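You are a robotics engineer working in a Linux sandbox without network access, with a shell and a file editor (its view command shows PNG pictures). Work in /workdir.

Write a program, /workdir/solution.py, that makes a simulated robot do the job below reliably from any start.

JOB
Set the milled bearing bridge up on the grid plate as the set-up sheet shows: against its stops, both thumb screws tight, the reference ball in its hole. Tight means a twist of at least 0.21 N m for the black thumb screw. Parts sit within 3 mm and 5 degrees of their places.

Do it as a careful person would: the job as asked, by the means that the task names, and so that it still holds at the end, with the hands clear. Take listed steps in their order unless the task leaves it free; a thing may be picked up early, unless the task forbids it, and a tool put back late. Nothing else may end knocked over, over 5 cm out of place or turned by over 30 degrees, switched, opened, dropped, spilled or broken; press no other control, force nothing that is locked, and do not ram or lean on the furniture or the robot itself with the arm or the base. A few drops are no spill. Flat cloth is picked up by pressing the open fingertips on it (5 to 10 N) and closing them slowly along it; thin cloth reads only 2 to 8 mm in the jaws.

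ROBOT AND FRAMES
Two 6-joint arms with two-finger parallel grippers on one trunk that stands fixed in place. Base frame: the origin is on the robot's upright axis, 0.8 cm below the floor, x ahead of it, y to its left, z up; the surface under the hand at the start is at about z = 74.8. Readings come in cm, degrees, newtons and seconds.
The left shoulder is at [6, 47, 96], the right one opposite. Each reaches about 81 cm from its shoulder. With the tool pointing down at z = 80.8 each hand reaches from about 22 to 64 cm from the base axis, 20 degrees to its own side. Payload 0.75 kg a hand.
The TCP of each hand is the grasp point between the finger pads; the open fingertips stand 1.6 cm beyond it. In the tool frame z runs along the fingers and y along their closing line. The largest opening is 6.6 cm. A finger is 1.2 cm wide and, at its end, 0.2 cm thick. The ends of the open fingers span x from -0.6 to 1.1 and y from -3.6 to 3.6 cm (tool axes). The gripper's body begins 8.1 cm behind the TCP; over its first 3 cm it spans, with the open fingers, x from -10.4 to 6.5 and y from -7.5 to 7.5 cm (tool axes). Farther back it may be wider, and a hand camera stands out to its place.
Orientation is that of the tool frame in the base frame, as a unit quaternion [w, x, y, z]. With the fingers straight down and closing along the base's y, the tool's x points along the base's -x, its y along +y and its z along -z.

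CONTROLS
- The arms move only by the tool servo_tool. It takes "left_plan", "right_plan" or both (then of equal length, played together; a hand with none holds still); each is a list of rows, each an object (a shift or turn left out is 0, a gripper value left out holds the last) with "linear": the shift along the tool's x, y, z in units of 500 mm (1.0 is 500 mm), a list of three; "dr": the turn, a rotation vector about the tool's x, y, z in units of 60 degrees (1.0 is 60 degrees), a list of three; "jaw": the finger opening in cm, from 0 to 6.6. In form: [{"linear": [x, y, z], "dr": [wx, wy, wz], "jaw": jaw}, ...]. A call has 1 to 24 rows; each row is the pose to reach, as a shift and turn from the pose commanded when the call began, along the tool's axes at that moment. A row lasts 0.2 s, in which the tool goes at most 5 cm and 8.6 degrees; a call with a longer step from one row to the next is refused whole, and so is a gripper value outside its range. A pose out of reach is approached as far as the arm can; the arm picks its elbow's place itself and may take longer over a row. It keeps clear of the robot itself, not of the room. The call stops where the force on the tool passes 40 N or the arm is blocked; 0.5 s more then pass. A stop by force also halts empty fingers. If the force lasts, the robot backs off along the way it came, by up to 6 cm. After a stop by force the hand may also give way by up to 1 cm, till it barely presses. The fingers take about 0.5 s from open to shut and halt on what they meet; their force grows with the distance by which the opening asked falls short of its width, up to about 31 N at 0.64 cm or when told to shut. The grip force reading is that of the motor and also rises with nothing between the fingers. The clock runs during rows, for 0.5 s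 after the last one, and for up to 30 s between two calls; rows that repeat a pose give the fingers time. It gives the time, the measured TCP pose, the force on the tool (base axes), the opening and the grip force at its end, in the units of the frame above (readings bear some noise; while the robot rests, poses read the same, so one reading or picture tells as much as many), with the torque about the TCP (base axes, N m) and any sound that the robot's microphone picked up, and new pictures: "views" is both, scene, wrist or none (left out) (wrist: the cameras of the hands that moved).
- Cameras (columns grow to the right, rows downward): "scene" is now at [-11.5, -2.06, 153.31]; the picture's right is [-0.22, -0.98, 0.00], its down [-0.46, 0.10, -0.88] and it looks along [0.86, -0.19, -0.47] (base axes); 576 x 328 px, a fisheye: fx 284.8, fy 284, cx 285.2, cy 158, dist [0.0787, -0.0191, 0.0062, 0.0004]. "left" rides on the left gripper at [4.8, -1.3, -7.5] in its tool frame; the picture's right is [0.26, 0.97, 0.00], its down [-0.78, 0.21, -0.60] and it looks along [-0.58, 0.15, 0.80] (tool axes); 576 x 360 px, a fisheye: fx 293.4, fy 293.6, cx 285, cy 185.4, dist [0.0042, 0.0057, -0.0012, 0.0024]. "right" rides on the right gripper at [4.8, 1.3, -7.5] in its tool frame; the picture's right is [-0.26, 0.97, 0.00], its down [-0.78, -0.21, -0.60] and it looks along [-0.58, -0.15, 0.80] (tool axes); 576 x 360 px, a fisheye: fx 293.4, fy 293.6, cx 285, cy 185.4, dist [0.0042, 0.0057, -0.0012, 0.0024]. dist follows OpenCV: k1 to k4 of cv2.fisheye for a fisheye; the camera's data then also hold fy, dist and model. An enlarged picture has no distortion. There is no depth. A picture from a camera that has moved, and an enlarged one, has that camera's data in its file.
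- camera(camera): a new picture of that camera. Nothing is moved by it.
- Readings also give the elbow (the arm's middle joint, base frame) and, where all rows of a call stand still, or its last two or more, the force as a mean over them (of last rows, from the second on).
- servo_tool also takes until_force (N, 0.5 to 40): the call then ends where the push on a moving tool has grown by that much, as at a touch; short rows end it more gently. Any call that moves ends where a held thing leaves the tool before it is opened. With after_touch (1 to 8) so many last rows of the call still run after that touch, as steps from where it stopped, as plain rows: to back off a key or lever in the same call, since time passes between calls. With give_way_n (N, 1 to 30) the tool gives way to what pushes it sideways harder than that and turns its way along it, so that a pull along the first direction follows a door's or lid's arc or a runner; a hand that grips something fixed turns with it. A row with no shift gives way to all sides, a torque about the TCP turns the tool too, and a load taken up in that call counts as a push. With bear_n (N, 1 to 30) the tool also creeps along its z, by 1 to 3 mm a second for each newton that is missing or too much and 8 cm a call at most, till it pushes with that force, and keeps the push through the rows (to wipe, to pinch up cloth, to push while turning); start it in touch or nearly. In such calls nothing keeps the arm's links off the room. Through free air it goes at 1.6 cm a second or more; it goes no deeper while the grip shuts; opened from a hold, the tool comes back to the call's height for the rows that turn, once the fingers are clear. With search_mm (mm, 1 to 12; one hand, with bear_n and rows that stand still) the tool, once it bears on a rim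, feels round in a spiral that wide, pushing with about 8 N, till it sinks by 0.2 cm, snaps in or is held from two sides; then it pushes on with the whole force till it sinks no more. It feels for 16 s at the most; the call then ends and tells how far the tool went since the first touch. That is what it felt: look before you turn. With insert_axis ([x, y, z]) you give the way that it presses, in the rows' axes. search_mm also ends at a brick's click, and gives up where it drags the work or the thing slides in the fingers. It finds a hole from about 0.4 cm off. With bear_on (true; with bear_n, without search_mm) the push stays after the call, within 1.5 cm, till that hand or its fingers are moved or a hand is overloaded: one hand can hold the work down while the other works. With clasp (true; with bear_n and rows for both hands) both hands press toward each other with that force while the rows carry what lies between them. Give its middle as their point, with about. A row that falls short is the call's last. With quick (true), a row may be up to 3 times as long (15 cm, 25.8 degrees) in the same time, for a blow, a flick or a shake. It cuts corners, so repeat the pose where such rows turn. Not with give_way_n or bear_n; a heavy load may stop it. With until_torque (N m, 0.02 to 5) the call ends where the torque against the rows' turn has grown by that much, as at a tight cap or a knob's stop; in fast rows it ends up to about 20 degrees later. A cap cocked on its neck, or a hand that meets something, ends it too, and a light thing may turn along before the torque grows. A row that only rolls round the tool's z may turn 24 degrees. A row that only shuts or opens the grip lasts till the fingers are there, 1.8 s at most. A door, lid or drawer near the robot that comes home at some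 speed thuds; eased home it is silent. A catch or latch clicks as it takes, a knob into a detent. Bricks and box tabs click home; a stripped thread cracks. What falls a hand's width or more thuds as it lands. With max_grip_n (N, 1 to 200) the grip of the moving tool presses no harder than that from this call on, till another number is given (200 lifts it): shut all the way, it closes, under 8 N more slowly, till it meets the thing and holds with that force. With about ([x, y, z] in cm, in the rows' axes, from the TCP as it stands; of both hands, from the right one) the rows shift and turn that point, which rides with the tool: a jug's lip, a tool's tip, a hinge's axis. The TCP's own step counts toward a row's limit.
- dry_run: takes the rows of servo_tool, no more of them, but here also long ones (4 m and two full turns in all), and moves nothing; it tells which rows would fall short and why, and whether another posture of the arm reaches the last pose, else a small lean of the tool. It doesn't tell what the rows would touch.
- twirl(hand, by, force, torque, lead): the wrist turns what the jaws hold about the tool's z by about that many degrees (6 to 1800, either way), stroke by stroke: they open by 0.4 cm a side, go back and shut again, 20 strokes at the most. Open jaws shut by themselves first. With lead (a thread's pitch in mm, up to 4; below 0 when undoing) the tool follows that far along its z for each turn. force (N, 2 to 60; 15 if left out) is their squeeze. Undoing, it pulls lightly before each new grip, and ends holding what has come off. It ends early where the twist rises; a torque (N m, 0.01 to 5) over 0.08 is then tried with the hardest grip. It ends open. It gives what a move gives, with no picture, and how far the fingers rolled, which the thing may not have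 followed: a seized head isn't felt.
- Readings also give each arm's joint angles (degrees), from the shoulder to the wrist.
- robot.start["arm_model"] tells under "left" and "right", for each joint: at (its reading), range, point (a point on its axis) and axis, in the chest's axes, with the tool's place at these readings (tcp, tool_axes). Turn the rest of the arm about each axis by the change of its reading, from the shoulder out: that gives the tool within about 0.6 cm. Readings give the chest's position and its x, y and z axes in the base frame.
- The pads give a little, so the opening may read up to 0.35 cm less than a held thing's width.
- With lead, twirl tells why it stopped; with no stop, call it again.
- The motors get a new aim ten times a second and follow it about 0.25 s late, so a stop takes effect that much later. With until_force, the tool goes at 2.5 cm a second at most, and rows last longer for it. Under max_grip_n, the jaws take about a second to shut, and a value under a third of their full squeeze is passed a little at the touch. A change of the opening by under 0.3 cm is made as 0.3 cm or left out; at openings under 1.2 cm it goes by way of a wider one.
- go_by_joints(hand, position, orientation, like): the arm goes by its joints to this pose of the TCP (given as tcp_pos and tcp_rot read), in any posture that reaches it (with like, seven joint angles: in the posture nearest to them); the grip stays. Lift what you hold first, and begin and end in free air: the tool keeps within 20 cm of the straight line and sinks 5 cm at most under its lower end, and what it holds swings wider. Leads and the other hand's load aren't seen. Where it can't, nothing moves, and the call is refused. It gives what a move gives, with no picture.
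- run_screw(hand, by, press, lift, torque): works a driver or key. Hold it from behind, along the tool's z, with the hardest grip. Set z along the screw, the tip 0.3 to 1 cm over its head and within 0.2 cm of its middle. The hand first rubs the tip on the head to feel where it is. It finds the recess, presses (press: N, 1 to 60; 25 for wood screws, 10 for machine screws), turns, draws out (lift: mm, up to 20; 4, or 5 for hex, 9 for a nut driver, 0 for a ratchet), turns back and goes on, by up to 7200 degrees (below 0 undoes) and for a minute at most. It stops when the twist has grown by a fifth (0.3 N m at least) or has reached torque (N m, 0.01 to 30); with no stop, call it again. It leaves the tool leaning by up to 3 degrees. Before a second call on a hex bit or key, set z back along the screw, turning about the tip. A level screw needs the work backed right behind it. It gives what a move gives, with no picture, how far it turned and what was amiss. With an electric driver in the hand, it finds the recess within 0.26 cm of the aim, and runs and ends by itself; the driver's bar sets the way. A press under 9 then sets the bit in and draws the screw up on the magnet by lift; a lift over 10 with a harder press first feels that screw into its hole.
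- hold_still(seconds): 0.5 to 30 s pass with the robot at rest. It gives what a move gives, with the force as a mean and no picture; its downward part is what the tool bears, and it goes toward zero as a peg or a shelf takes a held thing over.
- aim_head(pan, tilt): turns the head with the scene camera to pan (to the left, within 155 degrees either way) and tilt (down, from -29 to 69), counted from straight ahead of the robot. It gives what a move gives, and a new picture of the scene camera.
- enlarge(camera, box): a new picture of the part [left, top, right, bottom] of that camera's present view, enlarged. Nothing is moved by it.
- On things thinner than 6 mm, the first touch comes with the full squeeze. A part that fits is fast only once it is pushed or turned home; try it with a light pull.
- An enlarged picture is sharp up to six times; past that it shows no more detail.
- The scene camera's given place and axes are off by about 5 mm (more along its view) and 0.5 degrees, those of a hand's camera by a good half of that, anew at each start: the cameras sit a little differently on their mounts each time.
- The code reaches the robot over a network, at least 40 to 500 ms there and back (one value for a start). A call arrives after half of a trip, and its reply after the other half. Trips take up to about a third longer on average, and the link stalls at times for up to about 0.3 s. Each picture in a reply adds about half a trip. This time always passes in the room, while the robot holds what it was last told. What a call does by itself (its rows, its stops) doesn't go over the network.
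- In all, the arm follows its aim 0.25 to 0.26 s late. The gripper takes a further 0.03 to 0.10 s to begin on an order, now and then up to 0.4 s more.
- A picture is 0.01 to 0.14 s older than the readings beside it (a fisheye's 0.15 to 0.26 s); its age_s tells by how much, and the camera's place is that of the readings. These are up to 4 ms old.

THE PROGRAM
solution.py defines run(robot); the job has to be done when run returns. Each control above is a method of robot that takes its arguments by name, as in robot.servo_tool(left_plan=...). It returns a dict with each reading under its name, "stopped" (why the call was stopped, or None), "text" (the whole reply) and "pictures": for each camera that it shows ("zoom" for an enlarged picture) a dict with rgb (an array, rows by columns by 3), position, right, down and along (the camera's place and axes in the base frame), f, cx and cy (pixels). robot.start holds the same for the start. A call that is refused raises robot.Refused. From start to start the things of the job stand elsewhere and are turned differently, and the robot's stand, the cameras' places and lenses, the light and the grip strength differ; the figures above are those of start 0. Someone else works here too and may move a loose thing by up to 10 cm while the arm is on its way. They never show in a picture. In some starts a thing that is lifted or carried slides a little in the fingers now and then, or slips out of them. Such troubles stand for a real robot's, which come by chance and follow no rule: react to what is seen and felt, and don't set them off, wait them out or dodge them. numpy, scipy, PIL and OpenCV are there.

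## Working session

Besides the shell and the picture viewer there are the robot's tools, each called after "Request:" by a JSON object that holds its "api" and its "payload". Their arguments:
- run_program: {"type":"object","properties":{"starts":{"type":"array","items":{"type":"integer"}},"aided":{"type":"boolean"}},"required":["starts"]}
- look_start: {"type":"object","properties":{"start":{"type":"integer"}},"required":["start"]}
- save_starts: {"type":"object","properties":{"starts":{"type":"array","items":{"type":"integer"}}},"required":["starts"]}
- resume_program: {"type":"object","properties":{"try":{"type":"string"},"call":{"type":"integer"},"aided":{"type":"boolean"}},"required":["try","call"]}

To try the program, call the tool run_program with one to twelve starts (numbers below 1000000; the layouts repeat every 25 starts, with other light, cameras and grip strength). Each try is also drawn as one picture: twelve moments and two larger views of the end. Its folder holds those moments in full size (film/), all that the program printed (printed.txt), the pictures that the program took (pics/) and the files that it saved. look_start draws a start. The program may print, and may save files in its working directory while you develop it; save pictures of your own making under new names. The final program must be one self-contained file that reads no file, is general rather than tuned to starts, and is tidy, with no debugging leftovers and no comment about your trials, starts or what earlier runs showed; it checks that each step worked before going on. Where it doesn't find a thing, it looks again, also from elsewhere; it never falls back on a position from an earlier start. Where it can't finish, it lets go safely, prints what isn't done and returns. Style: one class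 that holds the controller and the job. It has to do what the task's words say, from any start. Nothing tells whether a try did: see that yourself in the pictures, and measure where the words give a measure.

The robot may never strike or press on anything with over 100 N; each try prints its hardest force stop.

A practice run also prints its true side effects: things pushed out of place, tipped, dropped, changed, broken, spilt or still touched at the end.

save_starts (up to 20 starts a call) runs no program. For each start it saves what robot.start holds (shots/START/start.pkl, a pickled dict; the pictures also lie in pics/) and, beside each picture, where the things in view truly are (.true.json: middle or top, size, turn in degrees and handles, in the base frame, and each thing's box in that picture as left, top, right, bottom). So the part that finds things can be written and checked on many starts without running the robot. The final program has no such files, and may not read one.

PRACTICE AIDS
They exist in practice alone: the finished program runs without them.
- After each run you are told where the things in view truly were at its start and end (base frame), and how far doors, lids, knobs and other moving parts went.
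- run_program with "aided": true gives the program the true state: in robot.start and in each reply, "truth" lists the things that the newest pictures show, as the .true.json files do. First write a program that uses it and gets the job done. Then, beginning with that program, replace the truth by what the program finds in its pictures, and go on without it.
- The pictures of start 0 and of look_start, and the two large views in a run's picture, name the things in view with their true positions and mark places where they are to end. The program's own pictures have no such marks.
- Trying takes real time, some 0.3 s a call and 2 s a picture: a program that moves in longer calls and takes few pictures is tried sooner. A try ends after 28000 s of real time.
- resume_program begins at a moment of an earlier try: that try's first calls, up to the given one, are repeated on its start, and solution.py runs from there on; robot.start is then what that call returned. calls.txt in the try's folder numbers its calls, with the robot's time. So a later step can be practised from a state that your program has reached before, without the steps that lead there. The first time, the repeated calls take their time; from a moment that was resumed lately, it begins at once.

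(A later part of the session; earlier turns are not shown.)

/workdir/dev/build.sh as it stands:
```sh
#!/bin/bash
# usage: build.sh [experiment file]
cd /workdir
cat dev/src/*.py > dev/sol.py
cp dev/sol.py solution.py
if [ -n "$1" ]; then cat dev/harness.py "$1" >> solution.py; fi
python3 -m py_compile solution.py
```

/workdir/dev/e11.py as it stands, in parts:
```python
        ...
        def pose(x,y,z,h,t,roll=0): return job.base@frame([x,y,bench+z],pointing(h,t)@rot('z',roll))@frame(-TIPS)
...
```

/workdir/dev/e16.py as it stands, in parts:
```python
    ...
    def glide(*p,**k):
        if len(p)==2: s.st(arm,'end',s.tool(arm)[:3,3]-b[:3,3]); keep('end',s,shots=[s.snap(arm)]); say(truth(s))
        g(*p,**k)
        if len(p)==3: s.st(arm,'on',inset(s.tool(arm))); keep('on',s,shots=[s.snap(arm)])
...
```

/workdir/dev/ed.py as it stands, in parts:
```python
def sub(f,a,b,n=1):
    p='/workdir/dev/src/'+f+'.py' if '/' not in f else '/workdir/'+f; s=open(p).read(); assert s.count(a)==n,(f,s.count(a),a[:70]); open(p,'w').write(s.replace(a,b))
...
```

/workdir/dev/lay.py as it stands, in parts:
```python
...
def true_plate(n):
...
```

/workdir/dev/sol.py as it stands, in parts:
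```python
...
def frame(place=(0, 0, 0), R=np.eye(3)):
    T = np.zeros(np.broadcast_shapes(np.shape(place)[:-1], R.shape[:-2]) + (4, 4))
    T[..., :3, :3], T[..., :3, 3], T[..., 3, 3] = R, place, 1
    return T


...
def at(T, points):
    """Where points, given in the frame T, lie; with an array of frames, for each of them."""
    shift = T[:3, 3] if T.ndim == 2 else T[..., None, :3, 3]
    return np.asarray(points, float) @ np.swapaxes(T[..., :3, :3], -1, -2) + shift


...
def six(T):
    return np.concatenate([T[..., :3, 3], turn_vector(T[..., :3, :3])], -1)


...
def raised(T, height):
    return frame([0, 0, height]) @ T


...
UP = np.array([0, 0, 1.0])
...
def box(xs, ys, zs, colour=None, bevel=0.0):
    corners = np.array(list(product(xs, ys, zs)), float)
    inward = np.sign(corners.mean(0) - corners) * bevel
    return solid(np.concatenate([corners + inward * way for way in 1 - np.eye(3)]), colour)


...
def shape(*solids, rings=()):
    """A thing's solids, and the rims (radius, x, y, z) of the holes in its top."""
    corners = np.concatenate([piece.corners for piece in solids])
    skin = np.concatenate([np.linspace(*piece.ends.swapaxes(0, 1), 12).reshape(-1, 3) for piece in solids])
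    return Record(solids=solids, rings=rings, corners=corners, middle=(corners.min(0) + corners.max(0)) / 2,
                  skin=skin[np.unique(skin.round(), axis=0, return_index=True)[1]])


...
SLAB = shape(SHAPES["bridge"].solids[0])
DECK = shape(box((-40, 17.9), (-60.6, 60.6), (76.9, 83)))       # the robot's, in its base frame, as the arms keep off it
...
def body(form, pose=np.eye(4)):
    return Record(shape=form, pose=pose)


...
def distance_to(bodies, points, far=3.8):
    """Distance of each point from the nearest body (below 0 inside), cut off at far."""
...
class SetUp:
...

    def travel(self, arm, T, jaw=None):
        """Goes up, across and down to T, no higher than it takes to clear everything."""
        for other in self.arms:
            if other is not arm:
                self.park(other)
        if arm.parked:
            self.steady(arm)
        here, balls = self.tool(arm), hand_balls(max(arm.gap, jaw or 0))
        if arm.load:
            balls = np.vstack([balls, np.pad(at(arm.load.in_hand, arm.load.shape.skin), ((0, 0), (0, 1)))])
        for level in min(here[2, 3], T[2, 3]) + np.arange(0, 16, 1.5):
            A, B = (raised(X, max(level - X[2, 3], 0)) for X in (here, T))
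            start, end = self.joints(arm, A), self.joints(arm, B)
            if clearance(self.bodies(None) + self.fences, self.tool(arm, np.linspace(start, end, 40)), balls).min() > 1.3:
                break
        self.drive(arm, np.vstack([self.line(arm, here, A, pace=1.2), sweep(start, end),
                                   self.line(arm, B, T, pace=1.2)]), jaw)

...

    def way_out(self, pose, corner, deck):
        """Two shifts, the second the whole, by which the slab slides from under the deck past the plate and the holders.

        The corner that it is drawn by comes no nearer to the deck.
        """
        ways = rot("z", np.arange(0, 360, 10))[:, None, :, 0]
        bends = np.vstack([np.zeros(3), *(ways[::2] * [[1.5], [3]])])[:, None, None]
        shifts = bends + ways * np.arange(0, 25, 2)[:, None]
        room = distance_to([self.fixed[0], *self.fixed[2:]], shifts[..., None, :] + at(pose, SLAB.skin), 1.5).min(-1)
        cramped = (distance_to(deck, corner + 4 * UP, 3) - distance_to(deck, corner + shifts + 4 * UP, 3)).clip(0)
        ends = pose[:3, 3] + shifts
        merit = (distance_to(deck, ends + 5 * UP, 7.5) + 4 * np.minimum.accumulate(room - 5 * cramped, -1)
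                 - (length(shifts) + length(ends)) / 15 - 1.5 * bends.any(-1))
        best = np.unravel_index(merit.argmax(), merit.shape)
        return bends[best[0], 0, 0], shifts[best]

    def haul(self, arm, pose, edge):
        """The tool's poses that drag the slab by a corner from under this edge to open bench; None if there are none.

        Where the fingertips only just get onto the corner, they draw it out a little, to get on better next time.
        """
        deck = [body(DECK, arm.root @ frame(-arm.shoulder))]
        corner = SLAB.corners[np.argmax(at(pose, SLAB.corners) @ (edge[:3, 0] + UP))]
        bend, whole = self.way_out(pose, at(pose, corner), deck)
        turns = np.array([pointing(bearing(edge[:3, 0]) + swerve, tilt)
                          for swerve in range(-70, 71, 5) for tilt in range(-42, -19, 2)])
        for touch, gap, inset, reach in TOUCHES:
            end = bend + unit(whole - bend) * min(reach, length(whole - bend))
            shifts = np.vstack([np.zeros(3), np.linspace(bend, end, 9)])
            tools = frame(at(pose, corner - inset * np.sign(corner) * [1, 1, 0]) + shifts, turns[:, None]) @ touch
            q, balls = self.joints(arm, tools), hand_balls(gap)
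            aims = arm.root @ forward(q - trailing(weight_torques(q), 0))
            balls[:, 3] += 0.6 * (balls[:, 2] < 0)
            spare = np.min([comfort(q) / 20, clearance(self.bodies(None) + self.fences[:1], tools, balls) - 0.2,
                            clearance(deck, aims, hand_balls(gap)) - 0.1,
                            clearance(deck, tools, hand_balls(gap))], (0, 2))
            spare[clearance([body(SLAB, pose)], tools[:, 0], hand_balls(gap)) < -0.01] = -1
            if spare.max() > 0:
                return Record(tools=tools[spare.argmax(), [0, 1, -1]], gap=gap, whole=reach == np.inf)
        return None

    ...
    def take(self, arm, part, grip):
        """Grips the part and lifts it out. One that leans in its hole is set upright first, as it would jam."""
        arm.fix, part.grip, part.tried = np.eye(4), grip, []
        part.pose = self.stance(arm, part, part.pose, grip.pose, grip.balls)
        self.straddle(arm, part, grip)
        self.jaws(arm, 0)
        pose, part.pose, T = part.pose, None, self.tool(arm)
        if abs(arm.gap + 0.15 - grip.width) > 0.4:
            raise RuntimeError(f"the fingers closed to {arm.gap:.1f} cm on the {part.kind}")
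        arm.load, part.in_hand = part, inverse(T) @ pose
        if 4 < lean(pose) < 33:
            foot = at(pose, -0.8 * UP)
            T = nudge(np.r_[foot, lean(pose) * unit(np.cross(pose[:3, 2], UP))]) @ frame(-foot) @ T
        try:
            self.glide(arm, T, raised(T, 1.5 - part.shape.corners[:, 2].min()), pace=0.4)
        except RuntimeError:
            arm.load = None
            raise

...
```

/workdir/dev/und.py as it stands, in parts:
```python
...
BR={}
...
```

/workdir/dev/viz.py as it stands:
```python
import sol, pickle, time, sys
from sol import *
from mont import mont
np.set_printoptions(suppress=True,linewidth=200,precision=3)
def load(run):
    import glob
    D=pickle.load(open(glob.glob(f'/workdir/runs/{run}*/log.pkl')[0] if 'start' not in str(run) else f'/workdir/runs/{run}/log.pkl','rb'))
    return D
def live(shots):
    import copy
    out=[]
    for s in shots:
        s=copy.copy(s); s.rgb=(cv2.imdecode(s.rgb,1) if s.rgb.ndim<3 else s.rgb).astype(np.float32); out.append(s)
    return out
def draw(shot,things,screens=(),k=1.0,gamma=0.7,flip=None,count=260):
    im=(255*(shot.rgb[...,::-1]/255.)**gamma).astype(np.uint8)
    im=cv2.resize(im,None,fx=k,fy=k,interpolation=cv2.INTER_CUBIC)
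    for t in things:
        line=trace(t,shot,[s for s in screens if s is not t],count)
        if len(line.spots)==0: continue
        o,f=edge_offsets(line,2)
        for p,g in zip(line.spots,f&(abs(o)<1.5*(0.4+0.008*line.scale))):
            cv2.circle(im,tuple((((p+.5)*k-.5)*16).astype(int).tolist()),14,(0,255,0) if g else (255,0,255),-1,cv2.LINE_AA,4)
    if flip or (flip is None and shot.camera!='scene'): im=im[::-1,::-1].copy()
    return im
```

View /tmp/m.png

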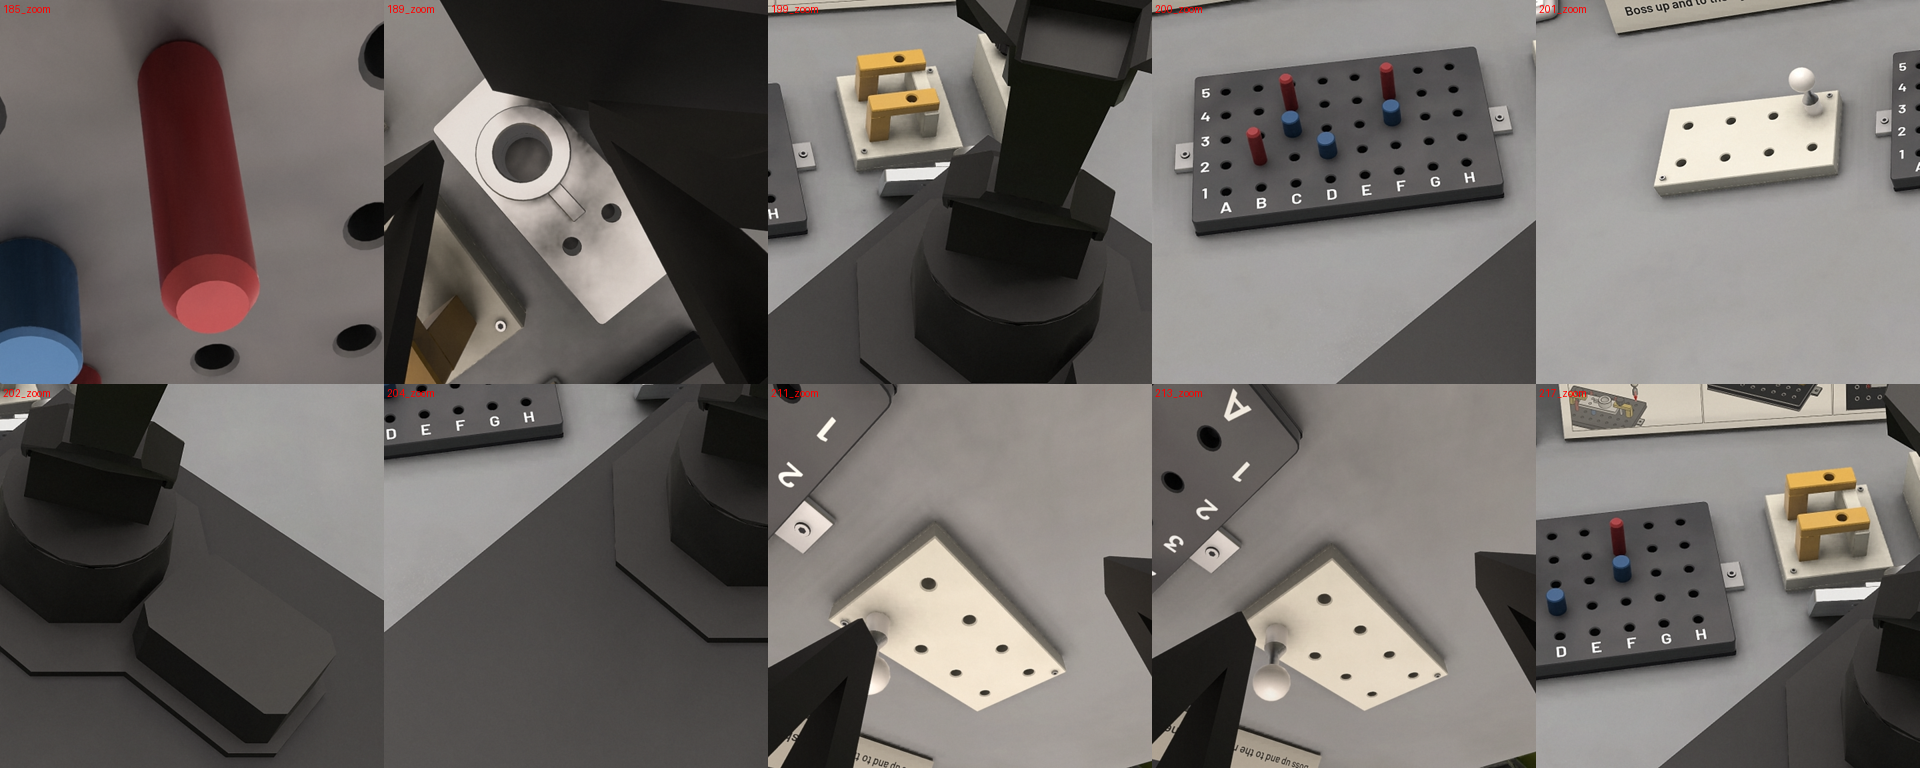

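```bash
cd /workdir && ls dev/*.py | tr '\n' ' '; ls shots | wc -l; ls shots/637 shots/637/pics; grep -n "DECK\|SLAB" dev/src/*.py | head -30; cat dev/src/20_shapes.py
```

```text
dev/an1.py dev/an10.py dev/an11.py dev/an12.py dev/an13.py dev/an14.py dev/an15.py dev/an16.py dev/an17.py dev/an18.py dev/an19.py dev/an2.py dev/an3.py dev/an4.py dev/an5.py dev/an6.py dev/an7.py dev/an8.py dev/an9.py dev/brm.py dev/core.py dev/deck.py dev/dip.py dev/dr.py dev/e1.py dev/e10.py dev/e11.py dev/e12.py dev/e13.py dev/e14.py dev/e15.py dev/e16.py dev/e17.py dev/e18.py dev/e19.py dev/e2.py dev/e20.py dev/e3.py dev/e4.py dev/e5.py dev/e6.py dev/e7.py dev/e8.py dev/e9.py dev/ed.py dev/elib.py dev/ent.py dev/fin.py dev/final_031.py dev/final_057.py dev/final_063.py dev/final_064.py dev/geo0.py dev/harness.py dev/held.py dev/lay.py dev/lib0.py dev/mont.py dev/pg.py dev/pk.py dev/plan.py dev/sg.py dev/show.py dev/sol.py dev/st.py dev/tow.py dev/tr.py dev/tw.py dev/und.py dev/viz.py 245
shots/637:
pics
start.pkl

shots/637/pics:
000_left.json
000_left.png
000_left.true.json
000_right.json
000_right.png
000_right.true.json
000_scene.json
000_scene.png
000_scene.true.json
dev/src/20_shapes.py:74:SLAB = shape(SHAPES["bridge"].solids[0])
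dev/src/20_shapes.py:75:DECK = shape(box((-40, 17.9), (-60.6, 60.6), (76.9, 83)))       # the robot's, in its base frame, as the arms keep off it
dev/src/40_fit.py:110:        corner = R @ SLAB.corners[np.argmax(SLAB.corners @ R[0])]
dev/src/40_fit.py:112:        line = trace(body(SLAB, pose), shot, [], border=-999)
dev/src/40_fit.py:116:            end = np.abs(at(inverse(pose), line.points)[:, 0]) > SLAB.corners[:, 0].max() - 0.01
dev/src/40_fit.py:119:            if merit.max() > record and distance_to(obstacles, at(pose, SLAB.skin)).min() > 0:
dev/src/60_see.py:262:        shot.screens.append(body(DECK, arm.root @ frame(-arm.shoulder)))
dev/src/70_job.py:117:        room = distance_to([self.fixed[0], *self.fixed[2:]], shifts[..., None, :] + at(pose, SLAB.skin), 1.5).min(-1)
dev/src/70_job.py:130:        deck = [body(DECK, arm.root @ frame(-arm.shoulder))]
dev/src/70_job.py:131:        corner = SLAB.corners[np.argmax(at(pose, SLAB.corners) @ (edge[:3, 0] + UP))]
dev/src/70_job.py:145:            spare[clearance([body(SLAB, pose)], tools[:, 0], hand_balls(gap)) < -0.01] = -1

# ---------------------------------------------------------------- shapes

COLOURS = [None, "blue", "red", "yellow", "black"]


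def solid(points, colour=None):
    """Convex solid: its planes, and its edges with the normals of the two faces that meet there."""
    points = np.asarray(points, float)
    hull = ConvexHull(points)
    ends, faces = [], []
    for face, neighbours in enumerate(hull.neighbors):
        for k, other in enumerate(neighbours):
            normals = hull.equations[[face, other], :3]
            if face < other and normals[0] @ normals[1] < 0.9999:
                ends.append(points[np.delete(hull.simplices[face], k)])
                faces.append(normals)
    middle = (points.min(0) + points.max(0)) / 2
    return Record(planes=np.unique(hull.equations.round(5), axis=0), ends=np.array(ends), faces=np.array(faces),
                  corners=points[hull.vertices], middle=middle, radius=length(points - middle).max(),
                  colour=COLOURS.index(colour))


def box(xs, ys, zs, colour=None, bevel=0.0):
    corners = np.array(list(product(xs, ys, zs)), float)
    inward = np.sign(corners.mean(0) - corners) * bevel
    return solid(np.concatenate([corners + inward * way for way in 1 - np.eye(3)]), colour)


def circle(radius, x, y, z, count=32):
    return rot("z", np.arange(count) * 360 / count) @ [radius * 1.002, 0, 0] + [x, y, z]


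def turned(profile, colour=None, x=0, y=0):
    """Solid of revolution about an upright axis, from pairs of radius and height."""
    return solid(np.concatenate([circle(radius, x, y, z) for radius, z in profile]), colour)


def shape(*solids, rings=()):
    """A thing's solids, and the rims (radius, x, y, z) of the holes in its top."""
    corners = np.concatenate([piece.corners for piece in solids])
    skin = np.concatenate([np.linspace(*piece.ends.swapaxes(0, 1), 12).reshape(-1, 3) for piece in solids])
    return Record(solids=solids, rings=rings, corners=corners, middle=(corners.min(0) + corners.max(0)) / 2,
                  skin=skin[np.unique(skin.round(), axis=0, return_index=True)[1]])


def finger(side, gap):
    outline = [(-0.22, 1.6, 0, 0.15), (0.78, 1.6, 0, 0.15), (-2.3, -3.6, 0.52, 2.5), (1.75, -3.6, 0.52, 2.5),
               (-2.95, -5.2, 0.68, 2.75), (2.04, -5.2, 0.68, 2.75)]
    blade = [(x, side * (gap / 2 + y), z) for x, z, *faces in outline for y in faces]
    root = box((-2.95, 2.75), (side * (gap / 2 + 0.6), side * (gap / 2 + 2.8)), (-7.0, -4.0))
    return solid(blade), root


SPIGOT = turned([(0.26, -1.1), (0.39, -0.95), (0.39, 0)])
SHAPES = {
    "support": shape(turned([(0.75, 0), (0.8, 0.05), (0.8, 1.85), (0.72, 2.0)], "blue"), SPIGOT),
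    "pin": shape(turned([(0.55, 0), (0.6, 0.05), (0.6, 3.75), (0.45, 4.0)], "red"), SPIGOT),
    "ball": shape(turned([(1.25 * np.sin(a), 4.7 - 1.25 * np.cos(a)) for a in np.linspace(0.1, 3.04, 16)]),
                  turned([(0.81, 0), (0.81, 1.71)]), turned([(0.81, 1.71), (0.35, 2.62)]),
                  turned([(0.35, 2.3), (0.35, 3.6)]), SPIGOT),
    "clamp": shape(box((-0.9, 5.4), (-1, 1), (3.2, 4.2), "yellow", 0.1),
                   box((-0.9, 0.9), (-1, 1), (0, 3.25), "yellow", 0.05),
                   SPIGOT, rings=[(0.45, 3, 0, 4.08), (0.58, 3, 0, 4.2)]),
    "screw": shape(turned([(1.39, 0.83), (1.39, 2.15)], "black"), turned([(0.78, 0), (0.78, 0.9)], "black"),
                   turned([(0.3, -4.7), (0.39, -4.58), (0.39, 0.1)])),
    "bridge": shape(box((-6.83, 6.83), (-2.87, 2.87), (0, 1.2)),
                    turned([(2.15, 1.2), (2.15, 3.15), (2.07, 3.23)], x=2.07),
                    box((-1.83, 0.3), (-0.37, 0.37), (1.2, 2.22)),
                    rings=[(1.31, 2.07, 0, 3.23), (0.49, -3.02, 1.31, 1.2), (0.49, -3.02, -1.31, 1.2)]),
}
ROUND = ("support", "pin", "ball", "screw")
PLATE = shape(box((-13.3, 13.3), (-8.8, 8.3), (-3, 0)))
SLAB = shape(SHAPES["bridge"].solids[0])
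DECK = shape(box((-40, 17.9), (-60.6, 60.6), (76.9, 83)))       # the robot's, in its base frame, as the arms keep off it
BENCH, BACK = -2.05, 8.5                # the bench's height, and the least y at which the sheets stand on it
GROUND = shape(box((-150, 150), (-100, 100), (-20, 0)))
HOLES = {f"{letter}{row + 1}": np.array([3 * (column - 3.5), 3 * (row - 2), 0])
         for column, letter in enumerate("ABCDEFGH") for row in range(5)}
GRID = np.array(list(HOLES.values()))
BORE, CHAMFER = 0.41, 0.1


def body(form, pose=np.eye(4)):
    return Record(shape=form, pose=pose)


def fingers(gap, pose):
    return body(shape(*finger(1, gap), *finger(-1, gap)), pose)


def distance_to(bodies, points, far=3.8):
    """Distance of each point from the nearest body (below 0 inside), cut off at far."""
    flat = points.reshape(-1, 3)
    nearest = np.full(len(flat), far)
    for thing in bodies:
        local = at(inverse(thing.pose), flat)
        for piece in thing.shape.solids:
            near = np.flatnonzero(length(local - piece.middle) < piece.radius + far)
            outside = (local[near] @ piece.planes[:, :3].T + piece.planes[:, 3]).max(1)
            nearest[near] = np.minimum(nearest[near], outside)
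    return nearest.reshape(points.shape[:-1])


def hidden_by(bodies, eye, points, margin):
    """Which points the bodies, grown by the margin, hide from the eye."""
    hidden = np.zeros(len(points), bool)
    for thing in bodies:
        back = inverse(thing.pose)
        start, ends = at(back, eye), at(back, points)
        for piece in thing.shape.solids:
            offset = piece.middle - start
            if (unit(ends - start) @ offset).max() ** 2 < offset @ offset - (piece.radius + 0.2) ** 2:
                continue
            height = piece.planes[:, :3] @ start + piece.planes[:, 3] - margin
            slope = (ends - start) @ piece.planes[:, :3].T
            cut = -height / np.where(np.abs(slope) < 1e-9, 1e-9, slope)
            enter, leave = np.where(slope < 0, cut, 0).max(1), np.where(slope >= 0, cut, 1).min(1)
            hidden |= enter < np.minimum(leave, 1 - 3 * max(margin, 0) / length(ends - start))
    return hidden


def outline(thing, eye, count):
    """Points on the thing's edges that face the eye, in its own frame.

    With each come the edge's direction, the way out of the silhouette (zero on inner edges) and its colour.
    """
    eye = at(inverse(thing.pose), eye)
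    edges = []
    for piece in thing.shape.solids:
        facing = np.einsum("efk,ek->ef", piece.faces, eye - piece.ends[:, 0]) > 0
        rim = facing[:, 0] != facing[:, 1]
        keep = rim | facing.all(1) & ((piece.faces[:, 0] * piece.faces[:, 1]).sum(1) < 0.85)
        edges.append((piece.ends[keep], (piece.faces.sum(1) * rim[:, None])[keep], np.full(keep.sum(), piece.colour)))
    for radius, x, y, z in thing.shape.rings:
        if eye[2] > z + 1:
            ring = circle(radius, x, y, z)
            edges.append((np.stack([ring, np.roll(ring, 1, 0)], 1), np.zeros_like(ring), np.zeros(len(ring), int)))
    ends, out, colours = (np.concatenate(part) for part in zip(*edges))
    spans = ends[:, 1] - ends[:, 0]
    total = np.cumsum(length(spans))
    marks = (np.arange(count) + 0.5) * total[-1] / count
    k = np.searchsorted(total, marks)
    return ends[k, 1] - unit(spans[k]) * (total[k] - marks)[:, None], unit(spans[k]), out[k], colours[k]
```

```bash
cd /workdir && cat dev/und.py; echo ------; cat dev/lay.py | head -60; cat shots/637/pics/000_scene.true.json | head -40
```

```text
from lay import *
import glob,os
def things(n):
    out=[]
    for f in sorted(glob.glob(f'/workdir/shots/{n}/pics/*.true.json'),reverse=True):
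        for t in json.load(open(f))['things']:
            if not any(o['centre']==t['centre'] for o in out): out.append(t)
    return out
import lay; lay.true_things=things
N=sorted(int(d) for d in os.listdir('/workdir/shots'))
BR={}
for n in N:
    b=[t for t in things(n) if 'bridge' in t['name']]
    if b:
        try: BR.setdefault(n%25,inverse(true_plate(n))@frame(np.r_[b[0]['centre'][:2],b[0]['foot_top_z'][0]],rot('z',b[0]['yaw'])))
        except Exception: pass
if __name__=='__main__':
  print(len(N))
  for n in N:
    try: P=true_plate(n)
    except Exception: print(n,'?'); continue
    if P[0,3]<50:
        B=P@BR[n%25] if n%25 in BR else np.eye(4); c=at(B,SHAPES['bridge'].corners)
        print(n,n%25,P[:3,3].round(1),bearing(P[:3,0]).round(0),'bridge',six(B)[[0,1,5]].round(1),'boss',at(B,[2,0,0])[:2].round(1),'max x %.1f min y %.1f'%(c[:,0].max(),c[:,1].min()))
------
from viz import *
import json
def true_things(n):
    import glob
    if n>=100: 
        t=load(f'017_start{n}')['log'][0]['r']['truth']; return t['things'] if isinstance(t,dict) else t
    return json.load(open(f'/workdir/shots/{n}/pics/000_scene.true.json'))['things']
def true_plate(n):
    T=true_things(n); b=[t for t in T if t['name']=='reference ball'][0]
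    loc={'reference ball':[(-21.3,1.35)],'yellow clamp':[(23.6,.28),(23.6,5.7)],'black thumb screw':[(35.0,.28),(35.0,5.7)]}
    P=frame(R=rot('z',b['yaw'])); P[:3,3]=np.r_[b['centre'][:2],b['foot_top_z'][1]]-at(P,[-21.3,1.35,5.65])
    A=[];B=[]
    for t in T:
        if t['name'] in loc:
            c=np.array(loc[t['name']]); l=at(inverse(P),t['centre'])[:2]; A.append(c[length(c-l).argmin()]); B.append(t['centre'][:2])
    A=np.array(A)@[1,1j];B=np.array(B)@[1,1j]; r=((B-B.mean())*np.conj(A-A.mean())).sum(); r/=abs(r); o=B.mean()-r*A.mean()
    return frame([o.real,o.imag,P[2,3]],rot('z',np.degrees(np.angle(r))))
def true_bridge(n):
  for n in (n%25,n%25+25):
    if n>44: break
    b=[t for t in true_things(n) if 'bridge' in t['name']]
    if b: return inverse(true_plate(n))@frame(np.r_[b[0]['centre'][:2],b[0]['foot_top_z'][0]],rot('z',b[0]['yaw']))
def start(n): return pickle.load(open(f'/workdir/shots/{n}/start.pkl','rb'))
ALL=list(range(45))+[100,103,106,107,111,115,112,118,119,113]
if __name__=='__main__':
    for n in ALL:
        P=true_plate(n); B=true_bridge(n)
        if length(P[:2,3]-[57.5,-2])>5.5: print(n,P[:3,3].round(1),bearing(P[:3,0]).round(1),'bridge',None if B is None else (six(B)[[0,1,5]].round(1),'boss at',at(P@B,[2,0,0]).round(1)))
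{"time_s": 0.0, "things": [{"name": "blue support", "centre": [58.5, -12.9, 75.7], "size": [1.6, 1.6, 3.1], "yaw": -126.0, "tilt": 0, "foot_top_z": [74.2, 77.3]}, {"name": "red stop pin", "centre": [56.1, -16.3, 76.7], "size": [1.2, 1.2, 5.1], "yaw": -126.0, "tilt": 0, "foot_top_z": [74.1, 79.2], "box": [108, 160, 117, 168]}, {"name": "red stop pin", "centre": [62.4, -15.7, 76.7], "size": [1.2, 1.2, 5.1], "yaw": -126.0, "tilt": 0, "foot_top_z": [74.1, 79.2], "box": [97, 153, 105, 161]}, {"name": "blue support", "centre": [60.0, -19.1, 75.7], "size": [1.6, 1.6, 3.1], "yaw": -126.0, "tilt": 0, "foot_top_z": [74.1, 77.3]}, {"name": "reference ball", "centre": [55.0, -25.9, 77.7], "size": [2.5, 2.5, 7.0], "yaw": -126.0, "tilt": 0, "foot_top_z": [74.2, 81.2], "box": [127, 137, 139, 151]}, {"name": "milled bearing bridge", "centre": [21.1, -56.7, 75.1], "size": [13.7, 5.8, 3.2], "yaw": -123.0, "tilt": 0, "foot_top_z": [73.4, 76.7], "box": [243, 119, 269, 143]}, {"name": "yellow clamp", "centre": [27.8, -61.6, 76.8], "size": [6.3, 2.0, 5.3], "yaw": -126.0, "tilt": 0, "foot_top_z": [74.1, 79.5], "box": [246, 99, 265, 115]}, {"name": "yellow clamp", "centre": [32.2, -64.8, 76.8], "size": [6.3, 2.0, 5.3], "yaw": -126.0, "tilt": 0, "foot_top_z": [74.1, 79.5], "box": [243, 91, 260, 105]}, {"name": "black thumb screw", "centre": [21.2, -70.8, 77.6], "size": [2.8, 2.8, 6.9], "yaw": -126.0, "tilt": 0, "foot_top_z": [74.1, 81.0], "box": [283, 89, 290, 98]}, {"name": "black thumb screw", "centre": [25.5, -74.0, 77.6], "size": [2.8, 2.8, 6.9], "yaw": -126.0, "tilt": 0, "foot_top_z": [74.1, 81.0], "box": [276, 80, 284, 88]}, {"name": "leaflet", "centre": [52.3, -77.3, 86.7], "size": [42.0, 19.3, 26.5], "yaw": -129.0, "tilt": 0, "foot_top_z": [73.4, 100.0], "box": [160, 0, 285, 98]}]}
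```

```bash
cd /workdir/dev && cat > near.py <<'E'
from und import *
tall=[body(shape(box((-40,17.9),(-60.6,60.6),(0,200))))]
rows=[]
for n in N:
    try: P=true_plate(n)
    except Exception: continue
    if n%25 not in BR: continue
    B=P@BR[n%25]; d=distance_to(tall,at(B,SLAB.skin),30)
    rows.append((d.min(),d.max(),distance_to(tall,at(B,[[2.07,0,3]]),30)[0],n,n%25,six(B)[[0,1,2,5]].round(1)))
rows.sort(key=lambda r:r[0])
print(len(rows))
for r in rows:
    if r[0]<6: print('min %.1f max %.1f boss %.1f'%r[:3],*r[3:])
E
python3 near.py
```

```text
245
min -15.0 max -6.0 boss -12.0 20 20 [   5.   -45.8   74.4 -120. ]
min -15.0 max -9.0 boss -12.0 515 15 [  -0.2  -47.9   73.9 -174. ]
min -15.0 max -5.0 boss -10.0 560 10 [   4.3  -48.1   74.2 -118.9]
min -15.0 max -6.0 boss -12.0 570 20 [   5.   -45.9   74.2 -120. ]
min -15.0 max -9.0 boss -12.0 640 15 [  -0.2  -47.8   74.4 -173.9]
min -12.0 max -3.0 boss -8.0 14 14 [   7.4  -50.8   74.5 -136. ]
min -12.0 max -2.0 boss -8.0 539 14 [   7.4  -50.8   74.3 -136. ]
min -12.0 max -2.0 boss -6.0 573 23 [   2.7  -52.8   74.  -154.9]
min -12.0 max -2.0 boss -6.0 598 23 [   2.7  -52.8   74.1 -154.9]
min -11.0 max 2.0 boss -2.0 502 2 [  8.3 -56.   74.  -94. ]
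min -10.0 max -1.0 boss -7.0 29 4 [  11.5  -46.5   74.3 -113. ]
min -10.0 max -1.0 boss -7.0 554 4 [  11.5  -46.5   74.2 -113. ]
min -10.0 max -1.0 boss -7.0 679 4 [  11.5  -46.5   74.4 -113. ]
min -8.0 max 0.0 boss -5.0 5 5 [  12.1  -53.9   74.4 -132. ]
min -8.0 max 0.0 boss -5.0 30 5 [  12.1  -53.9   74.1 -132. ]
min -8.0 max -2.0 boss -5.0 38 13 [ 12.4 -38.9  74.5 -90.1]
min -8.0 max 0.0 boss -5.0 530 5 [  12.1  -53.9   74.3 -132. ]
min -8.0 max 0.0 boss -5.0 555 5 [  12.1  -53.9   74.3 -132. ]
min -8.0 max 2.0 boss -5.0 574 24 [  13.8  -50.1   74.1 -127. ]
min -8.0 max 2.0 boss -5.0 599 24 [  13.8  -50.1   74.1 -127. ]
min -8.0 max 0.0 boss -5.0 605 5 [  12.1  -53.9   74.2 -132. ]
min -8.0 max 0.0 boss -5.0 630 5 [  12.1  -53.9   74.3 -132. ]
min -8.0 max 0.0 boss -5.0 680 5 [  12.1  -53.9   74.2 -132. ]
min -6.0 max 1.0 boss -3.0 41 16 [  13.7  -54.9   74.3 -110. ]
min -5.0 max 6.0 boss -2.0 633 8 [  17.2  -53.4   74.8 -133. ]
min -5.0 max 6.0 boss -2.0 658 8 [  17.2  -53.4   74.3 -133. ]
min -5.0 max 6.0 boss -2.0 683 8 [  17.2  -53.5   74.  -132.9]
min -1.0 max 9.0 boss 2.0 537 12 [  21.1  -56.7   73.6 -123. ]
min -1.0 max 9.0 boss 2.0 637 12 [  21.1  -56.6   73.5 -123. ]
min 2.0 max 11.0 boss 6.0 661 11 [  22.5  -66.    74.1 -158.1]
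min 3.0 max 16.0 boss 11.0 631 6 [  12.6  -70.6   74.3 -140.9]
min 4.0 max 14.0 boss 6.0 622 22 [  26.1  -65.    74.5 -130. ]
```

View /workdir/runs/070_start699/film.png

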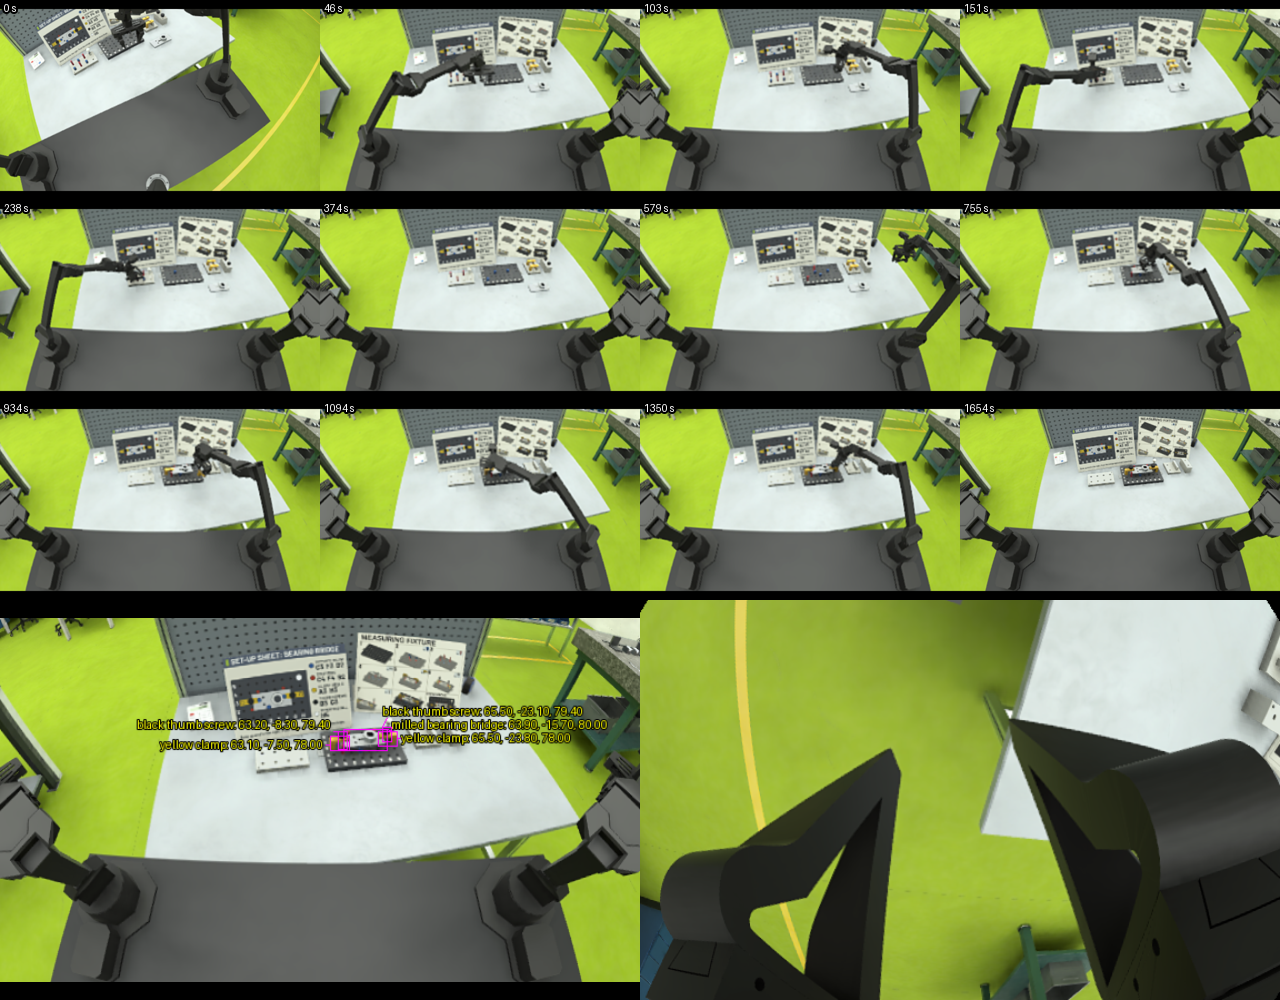

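```bash
cd /workdir/dev && cat ed.py && cat > /tmp/p.py <<'E'
from ed import *
sub('70_job','''    def way_out(self, pose, corner, deck):
        """Two shifts, the second the whole, by which the slab slides from under the deck past the plate and the holders.

        The corner that it is drawn by comes no nearer to the deck.
        """''','''    def way_out(self, thing, hold, deck):
        """Two shifts, the second the whole, by which a thing slides from under the deck past the plate and the holders.

        The point that it is drawn by comes no nearer to the deck.
        """''')
sub('70_job','''        room = distance_to([self.fixed[0], *self.fixed[2:]], shifts[..., None, :] + at(pose, SLAB.skin), 1.5).min(-1)
        cramped = (distance_to(deck, corner + 4 * UP, 3) - distance_to(deck, corner + shifts + 4 * UP, 3)).clip(0)
        ends = pose[:3, 3] + shifts
''','''        skins = shifts[..., None, :] + at(thing.pose, thing.shape.skin)
        room = distance_to([self.fixed[0], *self.fixed[2:]], skins, 1.5).min(-1)
        cramped = (distance_to(deck, hold + 4 * UP, 3) - distance_to(deck, hold + shifts + 4 * UP, 3)).clip(0)
        ends = thing.pose[:3, 3] + shifts
''')
sub('70_job','''        deck = [body(DECK, arm.root @ frame(-arm.shoulder))]
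        corner = SLAB''','''        deck = self.deck(arm)
        corner = SLAB''')
sub('70_job','self.way_out(pose, at(pose, corner), deck)','self.way_out(body(SLAB, pose), at(pose, corner), deck)')
sub('60_see','''        shot.screens.append(body(DECK, arm.root @ frame(-arm.shoulder)))
''','''        shot.screens += self.deck(arm)
''')
sub('50_control','''    def travel(self, arm, T, jaw=None):''','''    def deck(self, arm):
        """The robot's deck, as a list of bodies, placed by what has been learnt about this arm's stand."""
        return [body(DECK, arm.root @ frame(-arm.shoulder))]

    def travel(self, arm, T, jaw=None):''')
sub('70_job','''        """Grips the part and lifts it out. One that leans in its hole is set upright first, as it would jam."""''',
'''        """Grips the part and lifts it out.

        One that leans in its hole is set upright first, and one that reaches under the robot's deck is drawn out first.
        """''')
sub('70_job','''        try:
            self.glide(arm, T, raised(T, 1.5 - part.shape.corners[:, 2].min()), pace=0.4)
''','''        way, deck = [T], self.deck(arm)
        if distance_to(deck, at(raised(pose, 4), part.shape.skin)).min() < 1:
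            way += [frame(shift) @ T for shift in self.way_out(body(part.shape, pose), T[:3, 3], deck)]
        try:
            self.glide(arm, *way, raised(way[-1], 1.5 - part.shape.corners[:, 2].min()), pace=0.4)
''')
E
python3 -c "exec(open('/tmp/p.py').read())" && cd .. && bash dev/build.sh dev/e16.py && cat dev/harness.py | head -120
```

```text
def sub(f,a,b,n=1):
    p='/workdir/dev/src/'+f+'.py' if '/' not in f else '/workdir/'+f; s=open(p).read(); assert s.count(a)==n,(f,s.count(a),a[:70]); open(p,'w').write(s.replace(a,b))
def cut(f,a,z,b):
    "replace from a up to (not including) z"
    p='/workdir/dev/src/'+f+'.py' if '/' not in f else '/workdir/'+f; s=open(p).read(); assert s.count(a)==1,(f,s.count(a),a[:70]); i=s.index(a); j=len(s) if z is None else s.index(z,i+1); open(p,'w').write(s[:i]+b+s[j:])

# ================= development harness
import pickle, time, traceback, copy, builtins
np.set_printoptions(suppress=True, linewidth=220, precision=2)
LINES=[]
def say(*a): LINES.append(' '.join(str(x) for x in a))
class Logged:
    def __init__(s, robot, n0=0): s.robot=robot; s.start=robot.start; s.Refused=robot.Refused; s.log=[]; s.n=n0; s.last=dict(robot.start); s.wait={}
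    def __getattr__(s, name):
        def f(**kw):
            t=time.time(); s.n+=1; r=getattr(s.robot,name)(**kw); s.last.update(r); w=s.wait.setdefault(name,[0,0]); w[0]+=1; w[1]=round(w[1]+time.time()-t,1)
            s.log.append(dict(name=name,kw=kw,r={k:v for k,v in r.items() if k!='pictures'},n=s.n))
            extra=[l for l in r['text'].split('\n') if not l.startswith(('time_s','left_','right_','chest','head pan','left joints','right joints','stops so far'))]
            if (extra and name=='servo_tool') or r['stopped']: say('   !!#%d'%s.n,name,str(r['stopped'])[:70],[x for x in extra if not x.startswith('stop')])
            return r
        return f
KEEP=[]
def keep(tag,job,**kw):
    def small(v):
        if isinstance(v,(list,tuple)): return [small(x) for x in v]
        if hasattr(v,'rgb'):
            v=copy.copy(v); v.rgb=cv2.imencode('.jpg',v.rgb.astype(np.uint8),[1,97])[1]; v.__dict__.pop('cache',None); return v
        if hasattr(v,'pose') and hasattr(v,'shape'): return body(v.shape,v.pose.copy())
        return copy.deepcopy(v)
    KEEP.append(dict(tag=tag,n=job.robot.n,**{k:small(v) for k,v in kw.items()}))
def checkpoint(job,name):
    d={k:v for k,v in job.__dict__.items() if k!='robot'}
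    pickle.dump((job.robot.n,d),open('cp_%s.pkl'%name,'wb')); say('CHECKPOINT',name,'call',job.robot.n,'t',job.robot.last['time_s'])
def restore(robot,path):
    n,d=pickle.load(open(path,'rb')); job=object.__new__(Dev); job.__dict__.update(d); job.robot=Logged(robot,n); job.note(robot.start); JOB.append(job)
    for p in job.parts: p.shape,p.grips=SHAPES[p.kind],grips_for(p.kind)
    return job
def dump(job):
    say(job.robot.wait,'cpu %.0f'%time.process_time())
    pickle.dump(dict(log=job.robot.log,keep=KEEP,state={k:v for k,v in job.__dict__.items() if k!='robot'}),open('log.pkl','wb')); open('trace.txt','w').write('\n'.join(LINES)+'\n')
JOB=[]; TAG=['']
_fit_body=fit_body
def fit_body(thing,shots,doubt,screens=(),pivot=None,sheen=False):
    f=_fit_body(thing,shots,doubt,screens,pivot,sheen)
    if TAG[0]:
        kind=[k for k in SHAPES if SHAPES[k] is thing.shape][0]; m=thing.shape.middle
        say('   fit[%d]'%len(KEEP),TAG[0],kind,'pose',f.pose[:3,3],'d',at(f.pose,m)-at(thing.pose,m),turn_vector(f.pose[:3,:3]@thing.pose[:3,:3].T).round(1),'merit %.2f'%f.merit)
        keep(TAG[0],JOB[0],shots=shots,kind=kind,prior=thing.pose,pose=f.pose,doubt=doubt,screens=list(screens),pivot=pivot,merit=f.merit)
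    return f
class Dev(SetUp):
    def st(s,arm,*a): say('  #%d'%s.robot.n,*a,'gap',arm.gap,'F',(s.base[:3,:3]@arm.wrench[:3]).round(0))
    def spot(s,arm,part,*a): TAG[0]='spot'; super().spot(arm,part,*a)
    def spot_in_hand(s,arm,part): TAG[0]='hand'; super().spot_in_hand(arm,part)
    def candidates(s,shot,part,count):
        TAG[0]='find' if part.last is not None else ''; t=time.process_time(); got=super().candidates(shot,part,count)
        if got: say('  #%d found'%s.robot.n,shot.camera,part.kind,'%.0fs'%(time.process_time()-t),*[six(g).round(1) for g in got])
        return got
    def confirm(s,part,shot): TAG[0]='confirm'; super().confirm(part,shot)
    def review(s,p):
        TAG[0]='review'; say('   gaps hand',stop_gaps(p.goal,p.pose)); super().review(p)
    def lay_down(s,arm): say('#%d LAY DOWN'%s.robot.n); super().lay_down(arm)
    def check_grid(s,arm):
        T=s.tool(arm); shot=super().check_grid(arm); m=match_grid(shot,*dark_spots(shot),shot.pose,(4,2))
        say('   grid',m and (int(m.used.sum()),round(float(m.error),2)),'shift',s.tool(arm)[:3,3]-T[:3,3]); return shot
    def dip(s,arm,angle):
        T=s.tool(arm); super().dip(arm,angle); s.st(arm,'dip %.2f'%angle,s.tool(arm)[:3,3]-T[:3,3],'tip',at(s.tool(arm)@arm.load.in_hand,arm.load.shape.corners[:,2].min()*UP))
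    def settle(s,arm,T,point,*a,**kw):
        misses=[]; g=s.glide
        def glide(*b,**k): g(*b,**k); m=at(T,point)-at(s.tool(arm),point); y=unit(T[:2,1]); misses.append(np.array([y@m[:2],y[1]*m[0]-y[0]*m[1],m[2]]))
        s.glide=glide
        try: super().settle(arm,T,point,*a,**kw)
        finally: del s.glide; s.st(arm,'settle',*misses,'turn',turn_vector(T[:3,:3]@s.tool(arm)[:3,:3].T).round(1),'q',arm.q.round(0))
    def sink(s,arm,height,*a,**k):
        T=s.tool(arm)
        try: super().sink(arm,height,*a,**k)
        finally: s.st(arm,'sink',s.tool(arm)[:3,3]-[*T[:2,3],height])
    def jaws(s,arm,jaw,**k):
        T=s.tool(arm); super().jaws(arm,jaw,**k); s.st(arm,'jaws',round(jaw,1),s.tool(arm)[:3,3]-T[:3,3])
    def take(s,a,part,g):
        say('#%d TAKE'%s.robot.n,part.kind,a.name,'tilt %.0f width %.1f cost %.1f'%(np.degrees(np.arccos(-g.pose[2,2])),g.width,g.cost),six(part.pose).round(1)); super().take(a,part,g)
    def put(s,a,part,P): say('#%d PUT'%s.robot.n,part.kind,six(P).round(1)); super().put(a,part,P)
    def lay_against_stops(s,a,part): super().lay_against_stops(a,part); say('   gaps held',stop_gaps(part.goal,s.tool(a)@part.in_hand))
    def in_place(s,part):
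        r=super().in_place(part)
        if part.kind=='bridge' and part.pose[2,3]>0: say('   gaps seen',stop_gaps(part.goal,part.pose),r)
        return r
    def stroke(s,part): a,g,h=super().stroke(part); say('#%d TURN'%s.robot.n,a.name,h[[0,-1]],'tilt %.0f'%np.degrees(np.arccos(-g.pose[2,2]))); return a,g,h
    def play(s,arm,rows,**k):
        T=s.tool(arm); r=super().play(arm,rows,**k)
        if 'until_torque' in k:
            tr=[t for t in s.robot.last.get('truth',[]) if 'screw' in t['name']]; tr=sorted(tr,key=lambda t:length(t['centre']-arm.told[:3,3]))[:1]
            say('    #%d stroke'%s.robot.n,round(k['until_torque'],2),r,'turned %.0f'%turn_vector(s.tool(arm)[:3,:3]@T[:3,:3].T)[2],arm.wrench[3:],s.robot.last[arm.name+'_finger_force'],[(t['yaw'],t['centre'][2]) for t in tr])
        return r
    def recover(s,*a): say('#%d TROUBLE'%s.robot.n,traceback.format_exc().split('\n')[-2]); super().recover(*a)
def steps(job,first,last=12):
    try:
        if first<0: job.prepare(); say('plate',six(inverse(job.base)),[len(a.views) for a in job.arms]); checkpoint(job,'p')
        for k in range(max(first,0),last):
            job.step(SHEET[k][0],SHEET[k][2]); checkpoint(job,k)
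    except Exception: print(traceback.format_exc()[-900:])
    dump(job)
```

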